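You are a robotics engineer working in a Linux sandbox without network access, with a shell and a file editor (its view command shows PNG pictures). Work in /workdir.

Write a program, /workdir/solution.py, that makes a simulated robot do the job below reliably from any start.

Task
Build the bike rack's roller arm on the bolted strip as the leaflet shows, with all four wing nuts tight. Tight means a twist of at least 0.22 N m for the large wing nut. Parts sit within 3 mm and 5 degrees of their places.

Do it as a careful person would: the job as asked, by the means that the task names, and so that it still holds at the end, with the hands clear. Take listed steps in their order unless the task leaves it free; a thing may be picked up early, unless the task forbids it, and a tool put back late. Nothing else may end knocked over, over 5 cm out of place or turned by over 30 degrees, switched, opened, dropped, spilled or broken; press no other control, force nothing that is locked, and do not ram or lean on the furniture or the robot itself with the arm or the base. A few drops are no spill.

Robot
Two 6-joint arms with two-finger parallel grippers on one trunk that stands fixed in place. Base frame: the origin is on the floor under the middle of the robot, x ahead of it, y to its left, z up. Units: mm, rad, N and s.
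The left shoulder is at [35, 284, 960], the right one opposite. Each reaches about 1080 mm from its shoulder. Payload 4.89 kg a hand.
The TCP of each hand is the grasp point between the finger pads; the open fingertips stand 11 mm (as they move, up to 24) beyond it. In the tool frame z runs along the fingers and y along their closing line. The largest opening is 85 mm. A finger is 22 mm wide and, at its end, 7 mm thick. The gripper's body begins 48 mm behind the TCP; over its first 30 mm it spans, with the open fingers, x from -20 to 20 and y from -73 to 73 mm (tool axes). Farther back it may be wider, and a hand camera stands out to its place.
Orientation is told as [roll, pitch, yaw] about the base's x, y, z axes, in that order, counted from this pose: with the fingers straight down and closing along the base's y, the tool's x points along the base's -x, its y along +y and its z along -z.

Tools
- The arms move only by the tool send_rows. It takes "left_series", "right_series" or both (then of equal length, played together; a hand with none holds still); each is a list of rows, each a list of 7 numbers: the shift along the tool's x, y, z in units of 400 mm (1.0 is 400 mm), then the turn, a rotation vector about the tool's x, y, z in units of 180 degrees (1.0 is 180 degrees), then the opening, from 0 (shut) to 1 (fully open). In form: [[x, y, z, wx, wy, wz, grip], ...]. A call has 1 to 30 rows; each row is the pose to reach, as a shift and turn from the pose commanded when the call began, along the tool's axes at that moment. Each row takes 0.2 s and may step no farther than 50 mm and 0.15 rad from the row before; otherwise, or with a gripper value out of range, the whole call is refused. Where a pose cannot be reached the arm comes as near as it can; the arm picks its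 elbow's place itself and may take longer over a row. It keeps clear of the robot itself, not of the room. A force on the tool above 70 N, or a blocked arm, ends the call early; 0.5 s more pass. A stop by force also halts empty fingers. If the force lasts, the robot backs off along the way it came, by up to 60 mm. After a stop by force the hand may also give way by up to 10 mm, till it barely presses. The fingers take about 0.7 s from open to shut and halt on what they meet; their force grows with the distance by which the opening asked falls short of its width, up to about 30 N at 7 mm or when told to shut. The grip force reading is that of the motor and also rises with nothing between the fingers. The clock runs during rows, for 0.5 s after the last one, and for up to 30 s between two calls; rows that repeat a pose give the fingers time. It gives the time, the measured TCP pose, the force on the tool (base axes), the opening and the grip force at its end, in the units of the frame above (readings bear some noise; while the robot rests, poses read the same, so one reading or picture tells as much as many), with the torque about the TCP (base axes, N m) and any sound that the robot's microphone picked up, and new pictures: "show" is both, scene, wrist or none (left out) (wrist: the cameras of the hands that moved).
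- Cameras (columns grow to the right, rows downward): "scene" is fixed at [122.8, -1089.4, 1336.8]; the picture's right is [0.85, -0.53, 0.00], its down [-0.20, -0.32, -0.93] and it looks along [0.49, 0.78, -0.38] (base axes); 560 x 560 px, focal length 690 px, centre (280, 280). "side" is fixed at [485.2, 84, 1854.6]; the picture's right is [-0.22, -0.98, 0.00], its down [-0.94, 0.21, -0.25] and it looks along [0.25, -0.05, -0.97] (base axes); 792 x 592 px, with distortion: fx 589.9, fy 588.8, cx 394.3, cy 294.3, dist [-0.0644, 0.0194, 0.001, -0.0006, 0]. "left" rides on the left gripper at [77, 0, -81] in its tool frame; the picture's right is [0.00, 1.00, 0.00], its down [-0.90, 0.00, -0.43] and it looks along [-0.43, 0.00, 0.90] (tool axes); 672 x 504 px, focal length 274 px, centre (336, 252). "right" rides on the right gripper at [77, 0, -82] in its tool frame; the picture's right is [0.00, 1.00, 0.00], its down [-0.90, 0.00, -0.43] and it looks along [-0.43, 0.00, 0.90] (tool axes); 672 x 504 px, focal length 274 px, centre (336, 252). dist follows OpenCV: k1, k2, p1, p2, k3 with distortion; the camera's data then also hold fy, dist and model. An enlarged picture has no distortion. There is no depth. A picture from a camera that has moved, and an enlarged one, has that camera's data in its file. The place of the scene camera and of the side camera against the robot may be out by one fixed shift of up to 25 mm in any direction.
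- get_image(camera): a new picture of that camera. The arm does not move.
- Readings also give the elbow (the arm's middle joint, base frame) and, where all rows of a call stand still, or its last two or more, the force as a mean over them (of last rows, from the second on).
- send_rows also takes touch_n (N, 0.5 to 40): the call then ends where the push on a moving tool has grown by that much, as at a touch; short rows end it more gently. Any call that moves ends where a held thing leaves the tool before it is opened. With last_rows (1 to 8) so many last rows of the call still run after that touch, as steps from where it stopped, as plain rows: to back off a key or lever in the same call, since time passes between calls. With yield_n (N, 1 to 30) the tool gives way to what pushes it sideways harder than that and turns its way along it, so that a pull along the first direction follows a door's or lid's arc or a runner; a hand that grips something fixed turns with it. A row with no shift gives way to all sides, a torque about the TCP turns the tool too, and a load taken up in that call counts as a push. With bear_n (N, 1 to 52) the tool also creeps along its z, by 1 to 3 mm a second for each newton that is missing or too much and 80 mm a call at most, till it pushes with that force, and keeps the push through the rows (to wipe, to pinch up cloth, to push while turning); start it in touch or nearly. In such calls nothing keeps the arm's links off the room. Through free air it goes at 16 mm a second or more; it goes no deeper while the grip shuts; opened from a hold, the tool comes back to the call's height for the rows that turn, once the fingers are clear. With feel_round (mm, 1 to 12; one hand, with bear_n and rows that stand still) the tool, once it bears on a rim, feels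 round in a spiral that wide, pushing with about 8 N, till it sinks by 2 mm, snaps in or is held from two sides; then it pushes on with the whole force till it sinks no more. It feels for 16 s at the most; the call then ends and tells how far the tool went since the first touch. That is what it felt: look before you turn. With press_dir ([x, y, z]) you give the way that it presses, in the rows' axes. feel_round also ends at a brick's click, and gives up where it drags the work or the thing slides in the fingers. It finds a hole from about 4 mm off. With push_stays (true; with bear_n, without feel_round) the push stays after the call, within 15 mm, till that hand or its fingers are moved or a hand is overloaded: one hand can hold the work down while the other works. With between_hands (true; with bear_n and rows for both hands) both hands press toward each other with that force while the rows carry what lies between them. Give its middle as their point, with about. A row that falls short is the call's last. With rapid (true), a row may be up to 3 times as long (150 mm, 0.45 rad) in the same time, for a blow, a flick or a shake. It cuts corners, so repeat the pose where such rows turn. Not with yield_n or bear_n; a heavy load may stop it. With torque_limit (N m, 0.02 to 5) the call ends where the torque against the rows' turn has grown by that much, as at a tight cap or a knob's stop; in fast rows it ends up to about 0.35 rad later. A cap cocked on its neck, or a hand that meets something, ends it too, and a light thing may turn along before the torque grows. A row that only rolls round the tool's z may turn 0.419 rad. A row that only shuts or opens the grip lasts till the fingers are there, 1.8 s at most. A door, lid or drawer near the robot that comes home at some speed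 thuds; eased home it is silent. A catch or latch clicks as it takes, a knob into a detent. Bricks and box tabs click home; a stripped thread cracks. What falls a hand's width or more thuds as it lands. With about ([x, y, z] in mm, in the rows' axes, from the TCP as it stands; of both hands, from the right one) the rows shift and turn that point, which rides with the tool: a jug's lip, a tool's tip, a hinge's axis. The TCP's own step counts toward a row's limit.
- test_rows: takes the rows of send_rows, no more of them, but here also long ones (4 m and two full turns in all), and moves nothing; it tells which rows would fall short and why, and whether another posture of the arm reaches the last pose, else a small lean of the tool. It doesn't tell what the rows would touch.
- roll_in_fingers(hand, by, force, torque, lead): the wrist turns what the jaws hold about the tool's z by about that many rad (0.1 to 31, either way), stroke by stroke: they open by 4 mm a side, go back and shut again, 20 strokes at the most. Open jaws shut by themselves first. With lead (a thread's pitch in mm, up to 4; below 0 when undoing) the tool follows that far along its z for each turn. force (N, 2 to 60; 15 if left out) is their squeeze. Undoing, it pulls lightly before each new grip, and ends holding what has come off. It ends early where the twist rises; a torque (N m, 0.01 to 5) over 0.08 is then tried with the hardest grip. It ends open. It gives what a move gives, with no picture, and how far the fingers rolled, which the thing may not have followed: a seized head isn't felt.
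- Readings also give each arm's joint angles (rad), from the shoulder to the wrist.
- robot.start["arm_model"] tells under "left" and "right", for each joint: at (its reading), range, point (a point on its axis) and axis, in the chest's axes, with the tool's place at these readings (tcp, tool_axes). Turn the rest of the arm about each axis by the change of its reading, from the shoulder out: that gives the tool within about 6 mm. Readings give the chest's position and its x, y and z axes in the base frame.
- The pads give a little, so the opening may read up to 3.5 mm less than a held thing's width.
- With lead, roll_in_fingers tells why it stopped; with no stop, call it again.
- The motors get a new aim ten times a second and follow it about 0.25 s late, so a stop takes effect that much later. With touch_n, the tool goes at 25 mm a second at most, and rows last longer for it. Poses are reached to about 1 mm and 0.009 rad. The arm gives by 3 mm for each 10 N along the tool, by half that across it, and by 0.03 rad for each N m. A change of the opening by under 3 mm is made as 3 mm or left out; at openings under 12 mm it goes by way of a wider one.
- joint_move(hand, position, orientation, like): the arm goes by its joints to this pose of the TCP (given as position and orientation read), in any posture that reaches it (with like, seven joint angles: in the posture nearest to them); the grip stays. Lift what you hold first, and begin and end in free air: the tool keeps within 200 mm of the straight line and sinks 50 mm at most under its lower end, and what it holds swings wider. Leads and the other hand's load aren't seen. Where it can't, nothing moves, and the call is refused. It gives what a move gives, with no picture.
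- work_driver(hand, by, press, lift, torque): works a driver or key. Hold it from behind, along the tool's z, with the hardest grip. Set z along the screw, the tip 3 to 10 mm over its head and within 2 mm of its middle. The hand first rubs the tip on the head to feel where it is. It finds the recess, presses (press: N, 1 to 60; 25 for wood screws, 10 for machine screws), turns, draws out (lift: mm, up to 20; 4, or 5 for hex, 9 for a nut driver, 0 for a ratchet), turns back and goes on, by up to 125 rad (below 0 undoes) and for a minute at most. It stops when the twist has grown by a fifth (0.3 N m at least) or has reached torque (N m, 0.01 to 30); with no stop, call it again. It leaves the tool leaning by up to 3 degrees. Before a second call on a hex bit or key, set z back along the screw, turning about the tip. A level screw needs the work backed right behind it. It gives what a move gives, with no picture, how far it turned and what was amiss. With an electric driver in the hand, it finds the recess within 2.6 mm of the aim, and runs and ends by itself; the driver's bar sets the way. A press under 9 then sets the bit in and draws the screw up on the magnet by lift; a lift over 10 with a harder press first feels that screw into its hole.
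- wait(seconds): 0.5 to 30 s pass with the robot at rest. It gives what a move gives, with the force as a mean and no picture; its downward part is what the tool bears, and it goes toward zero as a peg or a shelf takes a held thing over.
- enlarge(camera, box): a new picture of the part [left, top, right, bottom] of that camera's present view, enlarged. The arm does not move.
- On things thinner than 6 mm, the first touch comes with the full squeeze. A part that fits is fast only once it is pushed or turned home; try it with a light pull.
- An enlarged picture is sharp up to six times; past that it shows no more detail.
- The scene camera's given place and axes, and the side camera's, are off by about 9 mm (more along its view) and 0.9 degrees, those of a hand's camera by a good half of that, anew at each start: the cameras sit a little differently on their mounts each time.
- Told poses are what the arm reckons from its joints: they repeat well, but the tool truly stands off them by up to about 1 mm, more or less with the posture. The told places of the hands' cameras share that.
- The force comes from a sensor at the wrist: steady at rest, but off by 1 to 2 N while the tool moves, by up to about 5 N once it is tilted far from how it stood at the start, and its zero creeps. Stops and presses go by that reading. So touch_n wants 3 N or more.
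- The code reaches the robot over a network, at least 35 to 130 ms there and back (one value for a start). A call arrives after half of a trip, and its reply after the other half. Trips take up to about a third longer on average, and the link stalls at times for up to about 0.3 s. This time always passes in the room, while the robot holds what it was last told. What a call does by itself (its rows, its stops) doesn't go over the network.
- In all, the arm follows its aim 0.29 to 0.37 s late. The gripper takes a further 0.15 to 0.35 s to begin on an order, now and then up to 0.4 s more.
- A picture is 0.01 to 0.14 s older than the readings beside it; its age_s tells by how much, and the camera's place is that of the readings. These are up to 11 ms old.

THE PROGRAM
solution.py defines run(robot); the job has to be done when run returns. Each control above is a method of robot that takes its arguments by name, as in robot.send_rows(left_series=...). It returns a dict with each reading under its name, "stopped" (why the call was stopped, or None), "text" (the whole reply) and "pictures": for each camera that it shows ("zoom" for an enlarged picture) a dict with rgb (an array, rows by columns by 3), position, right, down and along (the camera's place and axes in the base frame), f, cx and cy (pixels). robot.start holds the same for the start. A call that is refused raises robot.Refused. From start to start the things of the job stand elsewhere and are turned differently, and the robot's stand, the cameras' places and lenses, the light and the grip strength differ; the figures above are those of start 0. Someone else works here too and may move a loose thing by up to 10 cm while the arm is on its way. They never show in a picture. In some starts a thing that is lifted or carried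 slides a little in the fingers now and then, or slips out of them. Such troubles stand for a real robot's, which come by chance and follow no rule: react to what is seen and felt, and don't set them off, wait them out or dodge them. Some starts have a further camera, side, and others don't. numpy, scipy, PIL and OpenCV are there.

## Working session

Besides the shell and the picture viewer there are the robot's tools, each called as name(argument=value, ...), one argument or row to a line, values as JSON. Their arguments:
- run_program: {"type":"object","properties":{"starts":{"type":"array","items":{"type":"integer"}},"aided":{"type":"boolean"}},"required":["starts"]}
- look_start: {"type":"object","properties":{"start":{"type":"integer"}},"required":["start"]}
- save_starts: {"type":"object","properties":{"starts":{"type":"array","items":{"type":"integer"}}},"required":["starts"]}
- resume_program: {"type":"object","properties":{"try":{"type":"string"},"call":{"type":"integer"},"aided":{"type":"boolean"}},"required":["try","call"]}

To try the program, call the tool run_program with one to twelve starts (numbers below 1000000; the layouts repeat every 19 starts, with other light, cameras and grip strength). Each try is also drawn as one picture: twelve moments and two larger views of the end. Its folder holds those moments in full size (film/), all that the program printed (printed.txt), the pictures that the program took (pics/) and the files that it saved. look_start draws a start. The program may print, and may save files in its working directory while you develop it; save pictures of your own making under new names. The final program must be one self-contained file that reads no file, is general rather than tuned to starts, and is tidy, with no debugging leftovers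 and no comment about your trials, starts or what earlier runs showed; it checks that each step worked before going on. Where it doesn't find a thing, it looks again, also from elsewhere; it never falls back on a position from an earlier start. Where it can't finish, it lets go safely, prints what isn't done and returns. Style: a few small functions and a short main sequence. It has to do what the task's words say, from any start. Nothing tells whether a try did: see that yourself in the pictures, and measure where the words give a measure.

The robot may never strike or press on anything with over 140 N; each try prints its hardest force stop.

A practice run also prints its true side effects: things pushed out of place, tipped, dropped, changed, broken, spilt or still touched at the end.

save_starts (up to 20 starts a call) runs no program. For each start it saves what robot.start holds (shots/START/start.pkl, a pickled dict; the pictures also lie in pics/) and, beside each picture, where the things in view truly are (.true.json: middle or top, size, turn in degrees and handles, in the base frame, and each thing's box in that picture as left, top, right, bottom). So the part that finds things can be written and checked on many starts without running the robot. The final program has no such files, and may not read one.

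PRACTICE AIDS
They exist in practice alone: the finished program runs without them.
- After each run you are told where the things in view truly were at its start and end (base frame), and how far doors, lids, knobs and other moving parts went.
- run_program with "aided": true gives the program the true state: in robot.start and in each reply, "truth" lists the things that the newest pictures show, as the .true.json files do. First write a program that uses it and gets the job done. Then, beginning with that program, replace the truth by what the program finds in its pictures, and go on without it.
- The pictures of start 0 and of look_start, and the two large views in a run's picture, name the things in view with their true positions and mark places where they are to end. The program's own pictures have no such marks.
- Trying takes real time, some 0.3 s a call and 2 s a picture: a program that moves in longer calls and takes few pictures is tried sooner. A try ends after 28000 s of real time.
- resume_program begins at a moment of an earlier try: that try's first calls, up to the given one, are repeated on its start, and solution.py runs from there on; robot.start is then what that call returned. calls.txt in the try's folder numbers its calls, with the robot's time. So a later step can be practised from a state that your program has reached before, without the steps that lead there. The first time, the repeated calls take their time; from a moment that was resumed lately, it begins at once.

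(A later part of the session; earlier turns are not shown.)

run_program(
  starts=[143,162,138,144,145,146,150,147,133,5054,5058,6028],
)

```text
start 143: the program ran to its end; ended at 1886 s after 726 calls; force stops 0; side effects: none; picture: runs/027_start143/film.png
truly, at the start (base frame, mm): tyre flange middle [751.0, 414.0, 756.0], turned -117.0 degrees; tyre flange middle [920.0, 433.0, 756.0], turned 150.0 degrees; oiled roller middle [795.0, 64.0, 782.0], turned 36.0 degrees; tyre flange middle [706.0, 310.0, 756.0], turned 18.0 degrees; tyre flange middle [838.0, 292.0, 756.0], turned 25.0 degrees; oiled roller middle [737.0, 185.0, 782.0], turned -96.0 degrees; short spacer middle [918.0, -246.0, 767.0], turned -108.0 degrees; short spacer middle [918.0, -366.0, 767.0], turned -17.0 degrees; short spacer middle [992.0, -293.0, 767.0], turned -78.0 degrees; short spacer middle [955.0, -431.0, 767.0], turned -90.0 degrees; tyre fork middle [942.0, 315.0, 771.0], turned -90.0 degrees; cover strip middle [970.0, -15.0, 771.0], turned -90.0 degrees; wide washer middle [870.0, -250.0, 765.0], turned -90.0 degrees; wide washer middle [870.0, -305.0, 765.0], turned -90.0 degrees; wide washer middle [870.0, -360.0, 765.0], turned -90.0 degrees; wide washer middle [870.0, -415.0, 765.0], turned -90.0 degrees
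truly, at the end (base frame, mm): tyre flange middle [870.0, -157.0, 839.0], turned -9.0 degrees; tyre flange middle [871.0, 125.0, 839.0], turned 120.0 degrees; oiled roller middle [871.0, 126.0, 805.0], turned 41.0 degrees; tyre flange middle [870.0, -157.0, 771.0], turned -166.0 degrees; tyre flange middle [871.0, 126.0, 771.0], turned 9.0 degrees; oiled roller middle [869.0, -156.0, 805.0], turned -114.0 degrees; short spacer middle [870.0, 29.0, 782.0], turned 136.0 degrees; short spacer middle [869.0, -60.0, 782.0], turned -1.0 degrees; short spacer middle [871.0, 29.0, 828.0], turned -90.0 degrees; short spacer middle [870.0, -60.0, 828.0], turned -90.0 degrees; tyre fork middle [836.0, -15.0, 805.0], turned -90.0 degrees; cover strip middle [870.0, -16.0, 851.0], turned -90.0 degrees; wide washer middle [870.0, 126.0, 860.0], turned -106.0 degrees; wide washer middle [870.0, 29.0, 860.0], turned 167.0 degrees; wide washer middle [869.0, -61.0, 860.0], turned -70.0 degrees; wide washer middle [870.0, -157.0, 860.0], turned -105.0 degrees
Trying again: the nut left the fingers.
Trying again: the nut left the fingers.
The roller arm is built and its wing nuts are tight.

start 162: the program ran to its end; ended at 1561 s after 644 calls; force stops 0; side effects: none; picture: runs/027_start162/film.png
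truly, at the start (base frame, mm): tyre flange middle [751.0, 414.0, 756.0], turned -117.0 degrees; tyre flange middle [920.0, 433.0, 756.0], turned 150.0 degrees; oiled roller middle [795.0, 64.0, 782.0], turned 36.0 degrees; tyre flange middle [706.0, 310.0, 756.0], turned 18.0 degrees; tyre flange middle [838.0, 292.0, 756.0], turned 25.0 degrees; oiled roller middle [737.0, 185.0, 782.0], turned -96.0 degrees; short spacer middle [918.0, -246.0, 767.0], turned -108.0 degrees; short spacer middle [918.0, -366.0, 767.0], turned -17.0 degrees; short spacer middle [992.0, -293.0, 767.0], turned -78.0 degrees; short spacer middle [955.0, -431.0, 767.0], turned -90.0 degrees; tyre fork middle [942.0, 315.0, 771.0], turned -90.0 degrees; cover strip middle [970.0, -15.0, 771.0], turned -90.0 degrees; wide washer middle [870.0, -250.0, 765.0], turned -90.0 degrees; wide washer middle [870.0, -305.0, 765.0], turned -90.0 degrees; wide washer middle [870.0, -360.0, 765.0], turned -90.0 degrees; wide washer middle [870.0, -415.0, 765.0], turned -90.0 degrees
truly, at the end (base frame, mm): tyre flange middle [870.0, -156.0, 839.0], turned -14.0 degrees; tyre flange middle [871.0, 127.0, 839.0], turned 120.0 degrees; oiled roller middle [871.0, 126.0, 805.0], turned 43.0 degrees; tyre flange middle [870.0, -157.0, 771.0], turned 86.0 degrees; tyre flange middle [871.0, 127.0, 771.0], turned 12.0 degrees; oiled roller middle [870.0, -156.0, 805.0], turned -111.0 degrees; short spacer middle [869.0, -59.0, 828.0], turned 45.0 degrees; short spacer middle [869.0, -59.0, 782.0], turned 0.0 degrees; short spacer middle [871.0, 30.0, 782.0], turned -46.0 degrees; short spacer middle [871.0, 31.0, 828.0], turned -136.0 degrees; tyre fork middle [837.0, -15.0, 805.0], turned -90.0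 degrees; cover strip middle [870.0, -14.0, 851.0], turned -90.0 degrees; wide washer middle [871.0, 127.0, 860.0], turned -169.0 degrees; wide washer middle [871.0, 31.0, 860.0], turned 162.0 degrees; wide washer middle [870.0, -60.0, 860.0], turned -73.0 degrees; wide washer middle [869.0, -156.0, 860.0], turned -74.0 degrees
Trying again: the spacer left the fingers.
Trying again: the nut left the fingers.
The roller arm is built and its wing nuts are tight.

start 138: the program ran to its end; ended at 1715 s after 718 calls; force stops 0; side effects: none; picture: runs/027_start138/film.png
truly, at the start (base frame, mm): tyre flange middle [499.0, 384.0, 756.0], turned 123.0 degrees; tyre flange middle [528.0, 81.0, 756.0], turned -171.0 degrees; oiled roller middle [649.0, 167.0, 782.0], turned 37.0 degrees; tyre flange middle [674.0, 358.0, 756.0], turned -166.0 degrees; tyre flange middle [523.0, 284.0, 756.0], turned 11.0 degrees; oiled roller middle [614.0, 98.0, 782.0], turned 26.0 degrees; short spacer middle [510.0, -184.0, 767.0], turned -59.0 degrees; short spacer middle [801.0, -414.0, 767.0], turned -45.0 degrees; short spacer middle [523.0, -476.0, 767.0], turned 87.0 degrees; short spacer middle [587.0, -492.0, 767.0], turned 56.0 degrees; tyre fork middle [742.0, 265.0, 771.0], turned -90.0 degrees; cover strip middle [770.0, -65.0, 771.0], turned -90.0 degrees; wide washer middle [670.0, -300.0, 765.0], turned -90.0 degrees; wide washer middle [670.0, -355.0, 765.0], turned -90.0 degrees; wide washer middle [670.0, -410.0, 765.0], turned -90.0 degrees; wide washer middle [670.0, -465.0, 765.0], turned -90.0 degrees
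truly, at the end (base frame, mm): tyre flange middle [670.0, -205.0, 839.0], turned 76.0 degrees; tyre flange middle [671.0, 78.0, 771.0], turned 173.0 degrees; oiled roller middle [670.0, -206.0, 805.0], turned 27.0 degrees; tyre flange middle [671.0, 78.0, 839.0], turned -167.0 degrees; tyre flange middle [670.0, -206.0, 771.0], turned -16.0 degrees; oiled roller middle [671.0, 78.0, 805.0], turned 32.0 degrees; short spacer middle [671.0, -20.0, 782.0], turned -45.0 degrees; short spacer middle [670.0, -109.0, 782.0], turned -46.0 degrees; short spacer middle [670.0, -109.0, 828.0], turned 90.0 degrees; short spacer middle [671.0, -19.0, 828.0], turned 135.0 degrees; tyre fork middle [638.0, -65.0, 805.0], turned -90.0 degrees; cover strip middle [670.0, -63.0, 851.0], turned -90.0 degrees; wide washer middle [670.0, 77.0, 860.0], turned -180.0 degrees; wide washer middle [671.0, -19.0, 860.0], turned -66.0 degrees; wide washer middle [670.0, -109.0, 860.0], turned -74.0 degrees; wide washer middle [669.0, -205.0, 860.0], turned -74.0 degrees
Trying again: the nut left the fingers.
Trying again: the fingers missed the nut.
The roller arm is built and its wing nuts are tight.

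start 144: the program ran to its end; ended at 1610 s after 658 calls; force stops 0; side effects: none; picture: runs/027_start144/film.png
truly, at the start (base frame, mm): tyre flange middle [613.0, 221.0, 756.0], turned 168.0 degrees; tyre flange middle [730.0, 447.0, 756.0], turned -114.0 degrees; oiled roller middle [640.0, 87.0, 782.0], turned -87.0 degrees; tyre flange middle [603.0, 434.0, 756.0], turned -169.0 degrees; tyre flange middle [702.0, 338.0, 756.0], turned 145.0 degrees; oiled roller middle [792.0, 210.0, 782.0], turned 47.0 degrees; short spacer middle [652.0, -153.0, 767.0], turned -172.0 degrees; short spacer middle [701.0, -387.0, 767.0], turned 3.0 degrees; short spacer middle [828.0, -391.0, 767.0], turned 21.0 degrees; short spacer middle [837.0, -453.0, 767.0], turned 150.0 degrees; tyre fork middle [842.0, 315.0, 771.0], turned -90.0 degrees; cover strip middle [870.0, -15.0, 771.0], turned -90.0 degrees; wide washer middle [770.0, -250.0, 765.0], turned -90.0 degrees; wide washer middle [770.0, -305.0, 765.0], turned -90.0 degrees; wide washer middle [770.0, -360.0, 765.0], turned -90.0 degrees; wide washer middle [770.0, -415.0, 765.0], turned -90.0 degrees
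truly, at the end (base frame, mm): tyre flange middle [771.0, 126.0, 771.0], turned 146.0 degrees; tyre flange middle [769.0, -156.0, 839.0], turned 170.0 degrees; oiled roller middle [770.0, -157.0, 805.0], turned -101.0 degrees; tyre flange middle [771.0, 126.0, 839.0], turned 166.0 degrees; tyre flange middle [769.0, -157.0, 771.0], turned -142.0 degrees; oiled roller middle [772.0, 126.0, 805.0], turned 35.0 degrees; short spacer middle [771.0, 30.0, 782.0], turned -135.0 degrees; short spacer middle [770.0, -61.0, 782.0], turned 0.0 degrees; short spacer middle [770.0, 30.0, 828.0], turned 135.0 degrees; short spacer middle [770.0, -60.0, 828.0], turned 180.0 degrees; tyre fork middle [738.0, -15.0, 805.0], turned -90.0 degrees; cover strip middle [770.0, -15.0, 851.0], turned -90.0 degrees; wide washer middle [770.0, 126.0, 860.0], turned 179.0 degrees; wide washer middle [770.0, 30.0, 860.0], turned -93.0 degrees; wide washer middle [770.0, -60.0, 860.0], turned -73.0 degrees; wide washer middle [770.0, -156.0, 860.0], turned -91.0 degrees
Trying again: the nut is not where it was.
The roller arm is built and its wing nuts are tight.

start 145: the program ran to its end; ended at 1371 s after 618 calls; force stops 0; side effects: none; picture: runs/027_start145/film.png
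truly, at the start (base frame, mm): tyre flange middle [589.0, 382.0, 756.0], turned -146.0 degrees; tyre flange middle [759.0, 380.0, 756.0], turned 89.0 degrees; oiled roller middle [665.0, 150.0, 782.0], turned 88.0 degrees; tyre flange middle [634.0, 230.0, 756.0], turned 29.0 degrees; tyre flange middle [744.0, 301.0, 756.0], turned 18.0 degrees; oiled roller middle [713.0, 37.0, 782.0], turned 156.0 degrees; short spacer middle [599.0, -489.0, 767.0], turned -71.0 degrees; short spacer middle [855.0, -419.0, 767.0], turned -90.0 degrees; short spacer middle [660.0, -463.0, 767.0], turned -18.0 degrees; short spacer middle [875.0, -502.0, 767.0], turned 77.0 degrees; tyre fork middle [842.0, 265.0, 771.0], turned -90.0 degrees; cover strip middle [870.0, -65.0, 771.0], turned -90.0 degrees; wide washer middle [770.0, -300.0, 765.0], turned -90.0 degrees; wide washer middle [770.0, -355.0, 765.0], turned -90.0 degrees; wide washer middle [770.0, -410.0, 765.0], turned -90.0 degrees; wide washer middle [770.0, -465.0, 765.0], turned -90.0 degrees
truly, at the end (base frame, mm): tyre flange middle [770.0, -205.0, 839.0], turned -42.0 degrees; tyre flange middle [770.0, 78.0, 839.0], turned 62.0 degrees; oiled roller middle [770.0, -205.0, 805.0], turned 63.0 degrees; tyre flange middle [771.0, 78.0, 771.0], turned 16.0 degrees; tyre flange middle [769.0, -205.0, 771.0], turned 136.0 degrees; oiled roller middle [771.0, 78.0, 805.0], turned 147.0 degrees; short spacer middle [770.0, -109.0, 828.0], turned -45.0 degrees; short spacer middle [770.0, -19.0, 782.0], turned -91.0 degrees; short spacer middle [770.0, -109.0, 782.0], turned 2.0 degrees; short spacer middle [770.0, -19.0, 828.0], turned 90.0 degrees; tyre fork middle [737.0, -63.0, 805.0], turned -90.0 degrees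; cover strip middle [771.0, -65.0, 851.0], turned -90.0 degrees; wide washer middle [769.0, -205.0, 860.0], turned 56.0 degrees; wide washer middle [770.0, 78.0, 860.0], turned -91.0 degrees; wide washer middle [770.0, -19.0, 860.0], turned -41.0 degrees; wide washer middle [770.0, -109.0, 860.0], turned -89.0 degrees
Trying again: stopped in row 7 (right hand): the held thing left the tool; the commanded pose is now the measured one.
The roller arm is built and its wing nuts are tight.

start 146: the program ran to its end; ended at 1428 s after 630 calls; force stops 0; side effects: none; picture: runs/027_start146/film.png
truly, at the start (base frame, mm): tyre flange middle [561.0, 48.0, 756.0], turned 111.0 degrees; tyre flange middle [714.0, 289.0, 756.0], turned 75.0 degrees; oiled roller middle [659.0, 175.0, 782.0], turned 126.0 degrees; tyre flange middle [556.0, 321.0, 756.0], turned 33.0 degrees; tyre flange middle [533.0, 143.0, 755.0], turned -171.0 degrees; oiled roller middle [794.0, 182.0, 782.0], turned 4.0 degrees; short spacer middle [805.0, -245.0, 767.0], turned -90.0 degrees; short spacer middle [622.0, -293.0, 767.0], turned 178.0 degrees; short spacer middle [790.0, -343.0, 767.0], turned -76.0 degrees; short spacer middle [656.0, -456.0, 767.0], turned -77.0 degrees; tyre fork middle [792.0, 315.0, 771.0], turned -90.0 degrees; cover strip middle [820.0, -15.0, 771.0], turned -90.0 degrees; wide washer middle [720.0, -250.0, 765.0], turned -90.0 degrees; wide washer middle [720.0, -305.0, 765.0], turned -90.0 degrees; wide washer middle [720.0, -360.0, 765.0], turned -90.0 degrees; wide washer middle [720.0, -415.0, 765.0], turned -90.0 degrees
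truly, at the end (base frame, mm): tyre flange middle [720.0, -156.0, 771.0], turned 105.0 degrees; tyre flange middle [721.0, 128.0, 771.0], turned 58.0 degrees; oiled roller middle [721.0, 128.0, 805.0], turned 118.0 degrees; tyre flange middle [721.0, 127.0, 839.0], turned 20.0 degrees; tyre flange middle [720.0, -155.0, 839.0], turned 161.0 degrees; oiled roller middle [720.0, -156.0, 805.0], turned -25.0 degrees; short spacer middle [720.0, 30.0, 782.0], turned -45.0 degrees; short spacer middle [720.0, -60.0, 782.0], turned 180.0 degrees; short spacer middle [720.0, 31.0, 828.0], turned -45.0 degrees; short spacer middle [720.0, -59.0, 828.0], turned -45.0 degrees; tyre fork middle [688.0, -14.0, 805.0], turned -90.0 degrees; cover strip middle [720.0, -15.0, 851.0], turned -90.0 degrees; wide washer middle [721.0, 127.0, 860.0], turned -133.0 degrees; wide washer middle [720.0, 31.0, 860.0], turned -89.0 degrees; wide washer middle [720.0, -59.0, 860.0], turned -80.0 degrees; wide washer middle [719.0, -156.0, 860.0], turned -87.0 degrees
Trying again: the nut is not where it was.
The roller arm is built and its wing nuts are tight.

start 150: the program ran to its end; ended at 1378 s after 624 calls; force stops 0; side effects: none; picture: runs/027_start150/film.png
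truly, at the start (base frame, mm): tyre flange middle [869.0, 271.0, 756.0], turned -74.0 degrees; tyre flange middle [692.0, 223.0, 756.0], turned 44.0 degrees; oiled roller middle [692.0, 52.0, 782.0], turned -27.0 degrees; tyre flange middle [668.0, 145.0, 756.0], turned -169.0 degrees; tyre flange middle [653.0, -121.0, 756.0], turned -159.0 degrees; oiled roller middle [752.0, 17.0, 782.0], turned 99.0 degrees; short spacer middle [745.0, -380.0, 767.0], turned -4.0 degrees; short spacer middle [934.0, -523.0, 767.0], turned -26.0 degrees; short spacer middle [767.0, -538.0, 767.0], turned 103.0 degrees; short spacer middle [871.0, -490.0, 767.0], turned 63.0 degrees; tyre fork middle [892.0, 165.0, 771.0], turned -90.0 degrees; cover strip middle [920.0, -165.0, 771.0], turned -90.0 degrees; wide washer middle [820.0, -400.0, 765.0], turned -90.0 degrees; wide washer middle [820.0, -455.0, 765.0], turned -90.0 degrees; wide washer middle [820.0, -510.0, 765.0], turned -90.0 degrees; wide washer middle [820.0, -565.0, 765.0], turned -90.0 degrees
truly, at the end (base frame, mm): tyre flange middle [820.0, -307.0, 839.0], turned -44.0 degrees; tyre flange middle [821.0, -24.0, 839.0], turned 18.0 degrees; oiled roller middle [821.0, -307.0, 805.0], turned -59.0 degrees; tyre flange middle [819.0, -307.0, 771.0], turned 166.0 degrees; tyre flange middle [821.0, -24.0, 771.0], turned -155.0 degrees; oiled roller middle [821.0, -24.0, 805.0], turned 82.0 degrees; short spacer middle [820.0, -120.0, 782.0], turned 0.0 degrees; short spacer middle [820.0, -121.0, 828.0], turned -1.0 degrees; short spacer middle [819.0, -210.0, 828.0], turned 135.0 degrees; short spacer middle [820.0, -211.0, 782.0], turned 90.0 degrees; tyre fork middle [788.0, -166.0, 805.0], turned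 -90.0 degrees; cover strip middle [821.0, -165.0, 851.0], turned -90.0 degrees; wide washer middle [819.0, -307.0, 860.0], turned -69.0 degrees; wide washer middle [821.0, -24.0, 860.0], turned -93.0 degrees; wide washer middle [821.0, -120.0, 860.0], turned -61.0 degrees; wide washer middle [820.0, -210.0, 860.0], turned -37.0 degrees
Trying again: stopped in row 6 (right hand): the held thing left the tool; the commanded pose is now the measured one.
The roller arm is built and its wing nuts are tight.

start 147: the program ran to its end; ended at 1354 s after 619 calls; force stops 0; side effects: none; picture: runs/027_start147/film.png
truly, at the start (base frame, mm): tyre flange middle [630.0, 304.0, 752.0], turned -70.0 degrees; tyre flange middle [724.0, 260.0, 756.0], turned -173.0 degrees; oiled roller middle [760.0, -86.0, 782.0], turned 53.0 degrees; tyre flange middle [654.0, -50.0, 756.0], turned 175.0 degrees; tyre flange middle [810.0, 131.0, 756.0], turned 89.0 degrees; oiled roller middle [717.0, 62.0, 782.0], turned -5.0 degrees; short spacer middle [969.0, -448.0, 763.0], turned -11.0 degrees; short spacer middle [800.0, -617.0, 767.0], turned -80.0 degrees; short spacer middle [905.0, -457.0, 767.0], turned -90.0 degrees; short spacer middle [869.0, -572.0, 767.0], turned -11.0 degrees; tyre fork middle [892.0, 165.0, 771.0], turned -90.0 degrees; cover strip middle [920.0, -165.0, 771.0], turned -90.0 degrees; wide washer middle [820.0, -400.0, 765.0], turned -90.0 degrees; wide washer middle [820.0, -455.0, 765.0], turned -90.0 degrees; wide washer middle [820.0, -510.0, 765.0], turned -90.0 degrees; wide washer middle [820.0, -565.0, 765.0], turned -90.0 degrees
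truly, at the end (base frame, mm): tyre flange middle [820.0, -307.0, 839.0], turned 10.0 degrees; tyre flange middle [821.0, -24.0, 839.0], turned 172.0 degrees; oiled roller middle [821.0, -24.0, 805.0], turned 49.0 degrees; tyre flange middle [820.0, -307.0, 771.0], turned 157.0 degrees; tyre flange middle [820.0, -24.0, 771.0], turned 93.0 degrees; oiled roller middle [821.0, -306.0, 805.0], turned -37.0 degrees; short spacer middle [820.0, -210.0, 828.0], turned 89.0 degrees; short spacer middle [821.0, -120.0, 828.0], turned -45.0 degrees; short spacer middle [820.0, -120.0, 782.0], turned -91.0 degrees; short spacer middle [820.0, -209.0, 782.0], turned -1.0 degrees; tyre fork middle [788.0, -165.0, 805.0], turned -90.0 degrees; cover strip middle [821.0, -166.0, 851.0], turned -90.0 degrees; wide washer middle [820.0, -306.0, 860.0], turned -69.0 degrees; wide washer middle [820.0, -24.0, 860.0], turned -63.0 degrees; wide washer middle [821.0, -120.0, 860.0], turned -74.0 degrees; wide washer middle [820.0, -210.0, 860.0], turned -65.0 degrees
Trying again: stopped in row 6 (right hand): the held thing left the tool; the commanded pose is now the measured one.
The roller arm is built and its wing nuts are tight.

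start 133: the program ran to its end; ended at 1506 s after 624 calls; force stops 0; side effects: none; picture: runs/027_start133/film.png
truly, at the start (base frame, mm): tyre flange middle [864.0, 449.0, 755.0], turned -12.0 degrees; tyre flange middle [645.0, 376.0, 756.0], turned 98.0 degrees; oiled roller middle [704.0, 74.0, 782.0], turned -45.0 degrees; tyre flange middle [778.0, 444.0, 756.0], turned 74.0 degrees; tyre flange middle [716.0, 355.0, 756.0], turned 101.0 degrees; oiled roller middle [762.0, 165.0, 782.0], turned -85.0 degrees; short spacer middle [683.0, -68.0, 767.0], turned -25.0 degrees; short spacer middle [749.0, -363.0, 767.0], turned 145.0 degrees; short spacer middle [930.0, -441.0, 767.0], turned 2.0 degrees; short spacer middle [751.0, -455.0, 767.0], turned -22.0 degrees; tyre fork middle [892.0, 315.0, 771.0], turned -90.0 degrees; cover strip middle [920.0, -15.0, 771.0], turned -90.0 degrees; wide washer middle [820.0, -250.0, 765.0], turned -90.0 degrees; wide washer middle [820.0, -305.0, 765.0], turned -90.0 degrees; wide washer middle [820.0, -360.0, 765.0], turned -90.0 degrees; wide washer middle [820.0, -415.0, 765.0], turned -90.0 degrees
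truly, at the end (base frame, mm): tyre flange middle [819.0, -156.0, 839.0], turned -99.0 degrees; tyre flange middle [820.0, -157.0, 771.0], turned -138.0 degrees; oiled roller middle [820.0, -156.0, 805.0], turned -71.0 degrees; tyre flange middle [820.0, 126.0, 839.0], turned 44.0 degrees; tyre flange middle [821.0, 127.0, 771.0], turned 73.0 degrees; oiled roller middle [821.0, 127.0, 805.0], turned -83.0 degrees; short spacer middle [820.0, 30.0, 782.0], turned 1.0 degrees; short spacer middle [820.0, -59.0, 782.0], turned 133.0 degrees; short spacer middle [821.0, 30.0, 828.0], turned -1.0 degrees; short spacer middle [820.0, -59.0, 828.0], turned -1.0 degrees; tyre fork middle [786.0, -14.0, 805.0], turned -90.0 degrees; cover strip middle [821.0, -14.0, 851.0], turned -90.0 degrees; wide washer middle [819.0, -156.0, 860.0], turned -138.0 degrees; wide washer middle [820.0, 127.0, 860.0], turned 89.0 degrees; wide washer middle [820.0, 30.0, 860.0], turned -59.0 degrees; wide washer middle [819.0, -60.0, 860.0], turned -77.0 degrees
Trying again: stopped in row 5 (right hand): the held thing left the tool; the commanded pose is now the measured one.
The roller arm is built and its wing nuts are tight.

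start 5054: the program ran to its end; ended at 1485 s after 668 calls; force stops 0; side effects: none; picture: runs/027_start5054/film.png
truly, at the start (base frame, mm): tyre flange middle [864.0, 449.0, 755.0], turned -12.0 degrees; tyre flange middle [645.0, 376.0, 756.0], turned 98.0 degrees; oiled roller middle [704.0, 74.0, 782.0], turned -45.0 degrees; tyre flange middle [778.0, 444.0, 756.0], turned 74.0 degrees; tyre flange middle [716.0, 355.0, 756.0], turned 101.0 degrees; oiled roller middle [762.0, 165.0, 782.0], turned -85.0 degrees; short spacer middle [683.0, -68.0, 767.0], turned -25.0 degrees; short spacer middle [749.0, -363.0, 767.0], turned 145.0 degrees; short spacer middle [930.0, -441.0, 767.0], turned 2.0 degrees; short spacer middle [751.0, -455.0, 767.0], turned -22.0 degrees; tyre fork middle [892.0, 315.0, 771.0], turned -90.0 degrees; cover strip middle [920.0, -15.0, 771.0], turned -90.0 degrees; wide washer middle [820.0, -250.0, 765.0], turned -90.0 degrees; wide washer middle [820.0, -305.0, 765.0], turned -90.0 degrees; wide washer middle [820.0, -360.0, 765.0], turned -90.0 degrees; wide washer middle [820.0, -415.0, 765.0], turned -90.0 degrees
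truly, at the end (base frame, mm): tyre flange middle [820.0, -157.0, 839.0], turned -111.0 degrees; tyre flange middle [820.0, -157.0, 771.0], turned 31.0 degrees; oiled roller middle [820.0, -157.0, 805.0], turned 105.0 degrees; tyre flange middle [820.0, 126.0, 839.0], turned 46.0 degrees; tyre flange middle [820.0, 126.0, 771.0], turned 93.0 degrees; oiled roller middle [819.0, 127.0, 805.0], turned -87.0 degrees; short spacer middle [820.0, 29.0, 782.0], turned 0.0 degrees; short spacer middle [819.0, -61.0, 828.0], turned 90.0 degrees; short spacer middle [820.0, -60.0, 782.0], turned 0.0 degrees; short spacer middle [820.0, 30.0, 828.0], turned 0.0 degrees; tyre fork middle [786.0, -15.0, 805.0], turned -90.0 degrees; cover strip middle [821.0, -16.0, 851.0], turned -90.0 degrees; wide washer middle [820.0, -157.0, 860.0], turned -23.0 degrees; wide washer middle [820.0, 126.0, 860.0], turned 90.0 degrees; wide washer middle [820.0, 30.0, 860.0], turned -74.0 degrees; wide washer middle [820.0, -61.0, 860.0], turned 163.0 degrees
Trying again: dropped.
Trying again: dropped.
Trying again: the fingers missed the roller.
Trying again: the roller is not where it was.
Trying again: dropped.
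Trying again: dropped.
Trying again: dropped.
Trying again: dropped.
Trying again: dropped.
The roller arm is built and its wing nuts are tight.

start 5058: the program ran to its end; ended at 807 s after 284 calls; force stops 0; side effects: none; picture: runs/027_start5058/film.png
truly, at the start (base frame, mm): tyre flange middle [826.0, 315.0, 756.0], turned 22.0 degrees; tyre flange middle [737.0, 245.0, 756.0], turned -170.0 degrees; oiled roller middle [689.0, 67.0, 782.0], turned -70.0 degrees; tyre flange middle [636.0, 315.0, 756.0], turned 28.0 degrees; tyre flange middle [891.0, 412.0, 756.0], turned -43.0 degrees; oiled roller middle [719.0, 175.0, 782.0], turned 27.0 degrees; short spacer middle [623.0, -137.0, 763.0], turned -142.0 degrees; short spacer middle [905.0, -369.0, 767.0], turned -90.0 degrees; short spacer middle [929.0, -283.0, 767.0], turned -31.0 degrees; short spacer middle [909.0, -463.0, 767.0], turned 136.0 degrees; tyre fork middle [892.0, 315.0, 771.0], turned -90.0 degrees; cover strip middle [920.0, -15.0, 771.0], turned -90.0 degrees; wide washer middle [820.0, -250.0, 765.0], turned -90.0 degrees; wide washer middle [820.0, -305.0, 765.0], turned -90.0 degrees; wide washer middle [820.0, -360.0, 765.0], turned -90.0 degrees; wide washer middle [820.0, -415.0, 765.0], turned -90.0 degrees
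truly, at the end (base frame, mm): tyre flange middle [820.0, 127.0, 839.0], turned 89.0 degrees; tyre flange middle [820.0, 127.0, 771.0], turned 143.0 degrees; oiled roller middle [821.0, -156.0, 805.0], turned -80.0 degrees; tyre flange middle [820.0, -156.0, 771.0], turned 7.0 degrees; tyre flange middle [820.0, -156.0, 839.0], turned 136.0 degrees; oiled roller middle [821.0, 126.0, 805.0], turned 26.0 degrees; short spacer middle [819.0, 31.0, 782.0], turned 45.0 degrees; short spacer middle [819.0, 30.0, 828.0], turned -90.0 degrees; short spacer middle [820.0, -60.0, 782.0], turned -46.0 degrees; short spacer middle [820.0, -60.0, 828.0], turned 134.0 degrees; tyre fork middle [787.0, -15.0, 805.0], turned -90.0 degrees; cover strip middle [885.0, -8.0, 768.0], turned -90.0 degrees; wide washer middle [820.0, -250.0, 765.0], turned -90.0 degrees; wide washer middle [820.0, -305.0, 765.0], turned -90.0 degrees; wide washer middle [820.0, -360.0, 765.0], turned -90.0 degrees; wide washer middle [820.0, -415.0, 765.0], turned -90.0 degrees
Trying again: dropped.
Trying again: dropped.
Trying again: the cover is not where it was.
Trying again: the cover is not where it was.
Trying again: no cover can be taken.
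Trying again: no cover can be taken.
Trying again: no cover can be taken.
Not done: no cover could be put on. Still to do: cover, washer, washer, washer, washer, nut, nut, nut, nut.

start 6028: the program ran to its end; ended at 446 s after 205 calls; force stops 0; side effects: none; picture: runs/027_start6028/film.png
truly, at the start (base frame, mm): tyre flange middle [499.0, 384.0, 756.0], turned 123.0 degrees; tyre flange middle [528.0, 81.0, 756.0], turned -171.0 degrees; oiled roller middle [649.0, 167.0, 782.0], turned 37.0 degrees; tyre flange middle [674.0, 358.0, 756.0], turned -166.0 degrees; tyre flange middle [523.0, 284.0, 756.0], turned 11.0 degrees; oiled roller middle [614.0, 98.0, 782.0], turned 26.0 degrees; short spacer middle [510.0, -184.0, 767.0], turned -59.0 degrees; short spacer middle [801.0, -414.0, 767.0], turned -45.0 degrees; short spacer middle [523.0, -476.0, 767.0], turned 87.0 degrees; short spacer middle [587.0, -492.0, 767.0], turned 56.0 degrees; tyre fork middle [742.0, 265.0, 771.0], turned -90.0 degrees; cover strip middle [770.0, -65.0, 771.0], turned -90.0 degrees; wide washer middle [670.0, -300.0, 765.0], turned -90.0 degrees; wide washer middle [670.0, -355.0, 765.0], turned -90.0 degrees; wide washer middle [670.0, -410.0, 765.0], turned -90.0 degrees; wide washer middle [670.0, -465.0, 765.0], turned -90.0 degrees
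truly, at the end (base frame, mm): tyre flange middle [670.0, -207.0, 839.0], turned 77.0 degrees; tyre flange middle [671.0, 76.0, 771.0], turned -148.0 degrees; oiled roller middle [671.0, -207.0, 805.0], turned 29.0 degrees; tyre flange middle [620.0, -30.0, 756.0], turned -134.0 degrees; tyre flange middle [670.0, -207.0, 771.0], turned -14.0 degrees; oiled roller middle [671.0, 78.0, 805.0], turned 9.0 degrees; short spacer middle [671.0, -21.0, 782.0], turned -43.0 degrees; short spacer middle [669.0, -110.0, 782.0], turned -45.0 degrees; short spacer middle [523.0, -476.0, 767.0], turned 87.0 degrees; short spacer middle [587.0, -492.0, 767.0], turned 56.0 degrees; tyre fork middle [674.0, 5.0, 774.0], turned 169.0 degrees; cover strip middle [770.0, -65.0, 771.0], turned -90.0 degrees; wide washer middle [670.0, -300.0, 765.0], turned -90.0 degrees; wide washer middle [670.0, -355.0, 765.0], turned -90.0 degrees; wide washer middle [670.0, -410.0, 765.0], turned -90.0 degrees; wide washer middle [670.0, -465.0, 765.0], turned -90.0 degrees
Trying again: dropped.
Trying again: dropped.
Trying again: no fork can be taken.
Trying again: no fork can be taken.
Trying again: no fork can be taken.
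Not done: no fork could be put on. Still to do: fork, spacer, spacer, cover, washer, washer, washer, washer, nut, nut, nut, nut.
```

```bash
cd /workdir; for s in 145 150 147 133; do echo == $s; grep -B12 -A14 "PRINT Trying" runs/027_start$s/log.txt | cut -c1-200; done
```

```text
== 145
 207  464.4    settle 0 [ 0.3 -0.6 -0.2] 0.38
 208  466.9    shut 38.90 F [-0.1 -0.1  1.1]
 208  466.9   picked True w 38.90 of 38
 210  470.3   hold True tight 0.73 broad 0.73 d[-0.1 -0.3  0.4] a[-0.2 -0.  -0.2] w 38.90
 210  470.3   bolts 0.49 d[-0.2  0.  -0.3] a[0. 0. 0.] total d[ 0.4 -0.7  0. ] a[ 0. -0. -0.]
 214  475.4    settle 3 [ 0.4  0.4 -0.4] 0.34
 215  478.4    feel touch left [ 0.  -0.1 16.8] F [ 1.5 -0.4  0.3] 
 216  481.4    feel free left [-0.1 -0.   0.7] F [-0.7  0.   0.8] 
 220  486.6   seated 0.3 0.81 d[ 1.4 -1.1 -0.4] a[ 0.3  0.1 -0.1]
 220  486.6 === seat 12 washer [141.5 107. ] cpu 42 19:21:11
 220  486.6 pick washer right cost 22 tilt 0 twist 92 open 34 grasp 0 
 222  490.8 STOP stopped in row 7 (right hand): the held thing left the tool; the commanded pose is now the measured one [-0.3 -1.2  0.5]
 222  490.8 PRINT Trying again: stopped in row 7 (right hand): the held thing left the tool; the commanded pose is now the measured one.
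 227  495.5 stock 5.0s lacks ['nut'] clutter 11 wa0.93 wa0.91 wa0.86 wa0.82 nu0.55 nu0.67 nu0.67 nu0.59
 227  495.5 pick washer right cost 24 tilt 0 twist 8 open 34 grasp 0 
 230  505.8   locate washer 26 0.74 d[ 0.5 -0.1  0.2] a[-0.6  0.1 -0.7] at [  -0.2 -290.6   13.3] r-0 e89
 231  509.9    feel free left [0.2 0.3 0.7] F [-0.2 -1.   0.8] 
 232  509.9   locate washer 7 0.84 d[ 0.4  0.3 -0.1] a[ 0.3 -0.3 -1. ] at [   0.2 -290.3   13.2] r0 e90
 233  511.1    settle 1 [-0.3 -0.1 -0.4] 0.27
 234  512.6    shut 23.90 F [ 0.6 -0.8  1.3]
 234  512.6   picked True w 23.90 of 24
 236  518.0   hold True tight 0.79 broad 0.81 d[ 0.1 -0.1  0. ] a[ 0.1  0.2 -0. ] w 23.90
 236  518.0   bolts 0.79 d[ 0.6 -0.4 -0.1] a[-0.   0.  -0.1] total d[ 1.1 -1.1 -0. ] a[ 0.  -0.  -0.2]
 240  522.7    settle 3 [-0.2  0.3 -0.2] 0.27
 241  525.5    feel free left [-0.   0.6  0.6] F [0.5 0.1 2.5] 
 243  527.2   seated -0.2 0.81 d[ 0.5  0.5 -0.2] a[ 0.  0. -0.]
 243  527.2 === seat 13 washer [ 45. 107.] cpu 49 19:22:35
== 150
 199  442.6    feel free left [-0.  -0.1  0.5] F [-0.1 -0.7  0.5] 
 199  442.6    settle 0 [-0.  -0.1  0.5] 0.26
 200  444.7    shut 38.50 F [ 0.7 -0.2  1. ]
 200  444.7   picked True w 38.50 of 38
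 202  448.1   hold True tight 0.79 broad 0.79 d[-0.5 -0.2 -0.2] a[-0.1  0.  -0.1] w 38.50
 202  448.1   bolts 0.51 d[ 0.2  0.1 -0.4] a[0.  0.  0.2] total d[ 1.  -0.3 -0.2] a[0.  0.  0.1]
 206  453.2    settle 3 [-0.8 -0.3 -0.6] 0.11
 207  457.1    feel free left [0.6 0.4 1.2] F [ 0.4 -0.5  1.9] 
 211  462.3   seated -0.2 0.86 d[ 0.9  1.3 -0.3] a[ 0.  0. -0.]
 211  462.3 === seat 12 washer [141.5 107. ] cpu 42 19:19:30
 211  462.3 pick washer right cost 22 tilt 0 twist 100 open 34 grasp 0 
 213  466.1 STOP stopped in row 6 (right hand): the held thing left the tool; the commanded pose is now the measured one [ 0.4 -0.4  0. ]
 213  466.1 PRINT Trying again: stopped in row 6 (right hand): the held thing left the tool; the commanded pose is now the measured one.
 218  471.1 stock 0.6s lacks [] clutter 14 wa0.93 wa0.91 wa0.85 wa0.80 nu0.77 nu0.80 nu0.69/47 nu0.63
 218  471.1 pick washer right cost 24 tilt 0 twist 15 open 34 grasp 0 
 221  476.9   locate washer 26 0.72 d[ 0.7 -0.   0.4] a[-0.7 -0.5  0.9] at [   1.2 -290.1   13.5] r-0 e90
 222  480.9    feel free left [-0.5 -0.2  0.4] F [ 0.3 -0.8  0.9] 
 223  480.9   locate washer 7 0.81 d[-0.2 -0.2 -0.5] a[0.2 0.4 0.5] at [   1.  -290.3   13.1] r-0 e90
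 224  482.2    settle 1 [-0.   0.2  0.1] 0.32
 225  483.6    shut 24.00 F [ 0.3 -1.1  1.1]
 225  483.6   picked True w 24.00 of 24
 227  489.4   hold True tight 0.73 broad 0.74 d[-0.5 -0.  -0. ] a[-0.  -0.2 -0. ] w 24.00
 227  489.4   bolts 0.77 d[ 0.1  0.1 -0. ] a[-0.  -0.   0.5] total d[ 0.9 -0.2 -0.2] a[0.  0.  0.5]
 231  494.1    settle 3 [0.6 0.2 0.2] 0.44
 232  497.0    feel free left [-0.1 -0.3  0.3] F [ 0.3 -0.5  1.1] 
 234  498.5   seated -0.2 0.83 d[ 0.3 -0.6 -0.2] a[-0.  0.  0.]
 234  498.5 === seat 13 washer [ 45. 107.] cpu 45 19:20:44
== 147
 212  468.8    feel free left [ 0.1 -0.8  0.5] F [ 0.2  0.6 -0.7] 
 212  468.8    settle 0 [ 0.1 -0.8  0.5] 0.34
 213  470.8    shut 38.40 F [ 0.2  0.4 -0.5]
 213  470.8   picked True w 38.40 of 38
 215  474.2   hold True tight 0.80 broad 0.80 d[-0.4 -0.2  0.5] a[-0.   0.   0.1] w 38.00
 215  474.2   bolts 0.53 d[-0.  -0.5  0.3] a[-0.  -0.   0.1] total d[-0.1 -0.3  0.5] a[-0. -0.  0.]
 219  479.0    settle 3 [0.1 0.2 0.1] 0.42
 220  483.1    feel free left [ 0.2 -0.3  1. ] F [0.3 0.1 0.2] 
 224  487.7   seated -0.4 0.87 d[ 0.7  2.6 -0.4] a[-0. -0.  0.]
 224  487.7 === seat 12 washer [141.5 107. ] cpu 43 19:21:25
 224  487.7 pick washer right cost 22 tilt 0 twist 100 open 34 grasp 0 
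 226  491.3 STOP stopped in row 6 (right hand): the held thing left the tool; the commanded pose is now the measured one [ 0.   0.2 -0.7]
 226  491.3 PRINT Trying again: stopped in row 6 (right hand): the held thing left the tool; the commanded pose is now the measured one.
 231  496.0 stock 0.7s lacks [] clutter 14 wa0.93 wa0.91 wa0.86 wa0.82 nu0.78 nu0.71 nu0.60 nu0.66
 231  496.0 pick washer right cost 24 tilt 0 twist 14 open 34 grasp 0 
 234  501.9   locate washer 26 0.73 d[0.1 0.3 0.2] a[-0.4 -0.1  0.2] at [   0.5 -290.2   13.3] r-0 e90
 235  505.9    feel free left [ 0.5 -0.1 -0.1] F [ 0.5  0.3 -0.8] 
 236  505.9   locate washer 7 0.82 d[ 0.4  0.2 -0.1] a[ 0.1 -0.1 -0.9] at [   0.9 -290.    13.3] r-0 e90
 237  507.1    settle 1 [ 0.1 -0.5 -0.1] 0.38
 238  508.5    shut 24.00 F [ 0.2  0.5 -0.8]
 238  508.5   picked True w 24.00 of 24
 240  514.2   hold True tight 0.75 broad 0.76 d[-0.1  0.  -0.1] a[ 0.5 -0.3 -0. ] w 24.00
 240  514.2   bolts 0.80 d[-0.8  0.1 -0.2] a[-0.  -0.  -0.2] total d[-1.1 -0.2  0.4] a[-0.  -0.  -0.2]
 244  518.7    settle 3 [-0.  -0.3  0. ] 0.06
 245  522.4    feel free left [0.2 0.4 0. ] F [0.8 2.1 2.8] 
 247  523.8   seated -0.5 0.84 d[ 0.1  0.3 -0.5] a[-0.1  0.1  0. ]
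 247  523.8 === seat 13 washer [ 45. 107.] cpu 46 19:22:53
== 133
 194  469.2    feel free left [ 0.  -0.2  0.3] F [-1.3  0.3  0.3] 
 194  469.2    settle 0 [ 0.  -0.2  0.3] 0.24
 195  471.6    shut 38.40 F [-0.9  0.3  0.2]
 195  471.6   picked True w 38.40 of 38
 197  474.8   hold True tight 0.83 broad 0.83 d[-0.6  0.2  0.1] a[ 0.1  0.1 -0. ] w 38.40
 197  474.8   bolts 0.71 d[ 0.4 -0.2 -0.4] a[-0.  -0.   0.1] total d[-0.7 -0.2  0.4] a[-0.   0.   0.2]
 201  480.3    settle 3 [ 0.  -0.4 -0.8] 0.22
 202  484.3    feel free left [0.4 0.3 1.4] F [-0.9  0.3  0.1] 
 206  490.1   seated 0.4 0.92 d[-0.6  1.4  0. ] a[-0.1 -0.  -0.1]
 206  490.1 === seat 12 washer [141.5 107. ] cpu 44 19:20:10
 206  490.1 pick washer right cost 37 tilt 15 twist -30 open 34 grasp 2 
 208  494.4 STOP stopped in row 5 (right hand): the held thing left the tool; the commanded pose is now the measured one [-0.9  0.8 -0.5]
 208  494.4 PRINT Trying again: stopped in row 5 (right hand): the held thing left the tool; the commanded pose is now the measured one.
 213  499.3 stock 0.7s lacks [] clutter 12 wa0.94 wa0.91 wa0.84 wa0.81 nu0.66 nu0.76 nu0.63 nu0.81
 213  499.3 pick washer right cost 41 tilt 15 twist 2 open 34 grasp 2 
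 216  506.1   locate washer 26 0.71 d[0.1 0.1 0.3] a[-0.1 -0.2 -0.7] at [   0.2 -290.2   13.5] r0 e90
 217  510.4    feel free left [-0.2  0.2 -0. ] F [-0.6  0.  -1.1] 
 218  510.4   locate washer 7 0.80 d[0.1 0.2 0.1] a[-0.  -0.1 -0.7] at [   0.3 -290.    13.6] r-0 e90
 219  511.8    settle 1 [-0.4  0.  -0.3] 0.40
 220  513.4    shut 23.90 F [-0.6 -0.5 -1.2]
 220  513.4   picked True w 23.90 of 24
 223  524.1   hold True tight 0.86 broad 0.86 d[ 0.   0.  -0.1] a[ 0.1 -0.1  0. ] w 23.90
 223  524.1   bolts 0.71 d[0.  0.2 0.2] a[ 0.   0.  -0.1] total d[-1.1  0.   0.6] a[-0.   0.   0.1]
 227  529.3    settle 3 [-0.3 -0.3 -0. ] 0.24
 228  531.8    feel touch left [0.3 0.1 8.2] F [-0.6  0.6 -0.2] 
 229  534.6    feel free left [-0.6  0.2  0.3] F [-1.7  0.8  0.8] 
 231  536.2   seated -0.6 0.94 d[-0.3 -0.3 -0.6] a[ 0.  -0.1  0. ]
```

```bash
cd /workdir; grep -v "shut\|settle" runs/027_start6028/log.txt | awk '/seat 4 /{f=1} f' | cut -c1-200 | head -90; cat dev/sum.py
```

```text
 102  230.6 === seat 4 flange [141.5  83. ] cpu 36 19:15:07
 102  230.6 pick flange left cost 1 tilt 0 twist -21 open 64 grasp 0 
 106  241.2   locate flange 26 0.69 d[-0.1 -0.1 -0.1] a[-0.   0.2 -1.2] at [  3.8 423.1   4.1] r0 e90
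 107  245.2    feel free left [ 0.5  0.4 -0.2] F [-0.4 -0.1  0.4] 
 108  245.2   locate flange 7 0.79 d[ 0.3 -0.  -0.2] a[-0.1  0.1  1.2] at [  4.  423.1   3.9] r-0 e90
 110  248.6   picked True w 50.00 of 50
 112  253.2   hold True tight 0.77 broad 0.77 d[-0.1  0.   0.1] a[ 0.  -0.1  0. ] w 50.00
 112  253.2   bolts 0.89 d[-0.2  0.   0. ] a[-0. -0.  0.] total d[ 0.  -0.2  0.1] a[ 0. -0.  0.]
 117  262.4    feel free left [ 0.2 -0.4  1. ] F [-0.4  0.1  2.6] 
 119  263.8   seated 0.1 0.82 d[-0.1 -0.3  0.1] a[ 0.1 -0.  -0. ]
 119  263.8 === seat 5 flange [-141.5   83. ] cpu 38 19:15:52
 119  263.8 pick flange left cost 1 tilt 0 twist 4 open 64 grasp 0 
 122  271.6   locate flange 26 0.81 d[ 0.2 -0.4  0.1] a[ 0.2 -0.  -0.7] at [-171.1  448.9    4.2] r0 e90
 123  275.8    feel free left [1.1 0.3 0.8] F [-0.4  0.3  0.1] 
 124  275.8   locate flange 7 0.76 d[ 0.1 -0.2 -0.2] a[-0.1  0.2 -0.2] at [-171.   448.6    4. ] r-0 e90
 126  279.2   picked True w 48.90 of 50
 129  286.9   hold True tight 0.77 broad 0.77 d[-0.3  0.   0. ] a[ 0.  -0.2 -0. ] w 48.90
 129  286.9   bolts 0.86 d[0.2 0.  0. ] a[ 0. -0. -0.] total d[ 0.2 -0.2  0.1] a[ 0. -0. -0.]
 134  295.9    feel free left [ 0.3 -0.5  0.9] F [0.1 0.1 2.8] 
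 136  297.5   seated 0.1 0.79 d[ 0.1 -0.2  0.1] a[-0.1  0.  -0. ]
 136  297.5 === seat 6 spacer [45. 15.] cpu 39 19:16:44
 136  297.5 pick spacer left cost 9 tilt 0 twist -16 open 51 grasp 0 
 139  304.1   locate spacer 26 0.81 d[ 0.4 -0.5  0.6] a[ 0.   0.  -0.1] at [-159.7 -119.6   15.4] r-0 e90
 140  307.8    feel free left [0.2 0.3 0.3] F [-0.1 -0.1 -0.1] 
 141  307.8   locate spacer 7 0.81 d[-0.2  0.   0.3] a[ 0. -0.  0.] at [-159.8 -119.6   15.7] r-0 e90
 142  310.0   picked True w 36.80 of 37
 144  314.0   hold True tight 0.75 broad 0.75 d[-0.4  0.1  0.1] a[0.2 0.5 0.1] w 36.80
 144  314.0   bolts 0.87 d[-0.1  0.2  0.1] a[0. 0. 0.] total d[ 0.1 -0.   0.2] a[ 0. -0. -0.]
 150  326.6    feel free left [ 0.4 -0.3  1.1] F [-0.3  0.   0. ] 
 152  328.0   seated -0.5 0.77 d[ 0.5 -0.5 -0.5] a[-0.3 -0.2  1.7]
 152  328.0 === seat 7 spacer [-45.  15.] cpu 41 19:17:28
 152  328.0 pick spacer right cost 9 tilt 1 twist 10 open 51 grasp 0 
 156  341.4   locate spacer 26 0.78 d[-0.9  0.1  0.3] a[0.2 0.4 0. ] at [ 130.7 -349.2   15.2] r0 e90
 157  345.2    feel free left [0.3 0.2 0.2] F [-0.4  0.1 -0.2] 
 158  345.2   locate spacer 7 0.85 d[-0.1  0.1  0.2] a[-0.  -0.1 -0.1] at [ 130.6 -349.2   15.4] r-0 e90
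 159  347.6   picked True w 36.80 of 37
 161  352.6   hold True tight 0.87 broad 0.87 d[0. 0. 0.] a[-0.3 -0.1  0. ] w 36.80
 161  352.6   bolts 0.85 d[-1.  0. -0.] a[ 0. -0.  0.] total d[-0.9 -0.   0.2] a[ 0. -0.  0.]
 166  364.0    feel free left [ 0.3 -0.2 -0.4] F [-0.3  0.2 -0.1] 
 168  365.6   seated -0.7 0.78 d[ 0.5 -0.3 -0.7] a[-0.1 -0.5  0.2]
 168  365.6 === seat 8 fork [ 0. 46.] cpu 43 19:18:19
 168  365.6 pick fork left cost 8 tilt 0 twist -88 open 54 grasp 1 
 172  378.5   locate fork 26 0.74 d[ 0.3  0.2 -0.2] a[-0.1  0.4 -0. ] at [ 72.4 330.4  19.3] r-0 e90
 173  382.4    feel free left [-0.  -1.1  0.3] F [ 0.1 -0.8 -0.6] 
 174  382.4   locate fork 7 0.79 d[ 0.1 -0.5  0.3] a[ 0. -0.  0.] at [ 72.5 330.   19.6] r-0 e90
 175  384.8   picked True w 40.50 of 40.30
 176  388.6 SOUND heard: thud
 176  388.6 PRINT DROP fork [-13. 114. 153.]
 176  388.6 PRINT Trying again: dropped.
 181  393.3 stock 2.0s lacks [] clutter 12 co0.93 wa0.90 wa0.89 wa0.83 wa0.79 nu0.82 nu0.69 nu0.89 sp0.80 sp0.85 nu0.84 fo0.84/11
 181  393.3 pick fork left cost 11 tilt 3 twist -86 open 54 grasp 5 
 184  403.1   locate fork 26 0.82 d[ 0.7 -0.  -0.5] a[ 0.1  0.5 -0.2] at [ 33.5 213.9  20.5] r-10 e79
 185  407.2    feel free left [0.3 0.1 0.4] F [-0.2 -0.4  0.1] 
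 186  407.2   locate fork 7 0.82 d[0.  0.1 0.1] a[-0.1  0.1 -0. ] at [ 33.5 214.   20.6] r-11 e79
 187  409.4   picked True w 40.50 of 40.30
 188  413.1 PRINT DROP fork [-20.  88. 140.]
 188  413.1 PRINT Trying again: dropped.
 193  419.0 stock 2.9s lacks [] clutter 12 co0.93 wa0.90 wa0.89 wa0.83 wa0.79 nu0.82 nu0.69 nu0.89 sp0.80 sp0.85 nu0.84 fo0.80/11
 193  419.0 PRINT Trying again: no fork can be taken.
 198  428.0 stock 0.5s lacks [] clutter 10 co0.93 wa0.90 wa0.89 wa0.83 wa0.79 nu0.82 nu0.69 nu0.89 sp0.80 sp0.85 nu0.84 fo0.80/11
 198  428.0 PRINT Trying again: no fork can be taken.
 203  434.7 stock 0.5s lacks [] clutter 10 co0.93 wa0.90 wa0.89 wa0.83 wa0.79 nu0.82 nu0.69 nu0.89 sp0.80 sp0.85 nu0.84 fo0.80/11
 203  434.7 PRINT Trying again: no fork can be taken.
 203  434.7 PRINT FAILED no fork could be put on
 203  434.7 PRINT Not done: no fork could be put on. Still to do: fork, spacer, spacer, cover, washer, washer, washer, washer, nut, nut, nut, nut.
 205  446.4 END
# per-seat one-line summary of a log
import sys,re
for f in sys.argv[1:]:
    out=[f]; 
    for l in open(f+'/log.txt'):
        w=l.split()
        if len(w)<3 or not w[0].isdigit(): continue
        k=w[2]
        if k=='===': out.append(f'\n{w[4]}{w[5][:2]}@{w[0]}/{float(w[1]):.0f}')
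        elif k=='pick': out.append(f'{w[4][0].upper()}{w[3][:2]}t{w[8]}'+('R' if w[-1]=='relay' else '')+(w[14][5:] if 'pinch' in w[14] else ''))
        elif k=='locate': out.append('l'+w[5][1:]+(w[-2]+w[-1] if w[3]=='nut' and w[4]!='7' else ''))
        elif k=='tighten': out.append(f'[{w[3][0]} {w[5]}deg M{w[9]}]')
        elif k=='roll' and w[4]=='STOPPED': out.append('stop')
        elif k in('NOPLAN','UPRIGHT','END'): out.append(k)
        elif k=='picked': out.append('w%+.1f'%(float(w[5])-float(w[7])) if w[3]=='True' else 'replan')
        elif k=='hold': out.append('h'+w[5][1:]+('' if w[3]=='True' else '!'))
        elif k=='bolts': out.append('b'+w[3][1:])
        elif k=='feel' and w[3]=='touch': out.append('T'+re.search(r'\[(.*?)\]',l).group(1).split()[2])
        elif k=='seated': out.append('s'+w[4][1:]+('' if w[3]!='None' and abs(float(w[3]))<1.5 else '@'+w[3]))
        elif k=='stock': out.append('*')
        elif k=='odd': out.append('odd'+('+' if len(w)>5 else '-'))
        elif k in('PRINT','SOUND','STOP','REFUSED'):
            t=' '.join(w[3:]).replace('Trying again: ','').replace('heard: ','').replace('the ','').replace('is not where it was','gone').replace('fingers missed','missed').replace('[ ','[')
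            if not t.startswith(('dropped','thud')) and not (k=='PRINT' and t.startswith('stopped')): out.append('<'+t[:38]+f'#{w[0]}>')
    s=' '.join(out)
    print(s)
```

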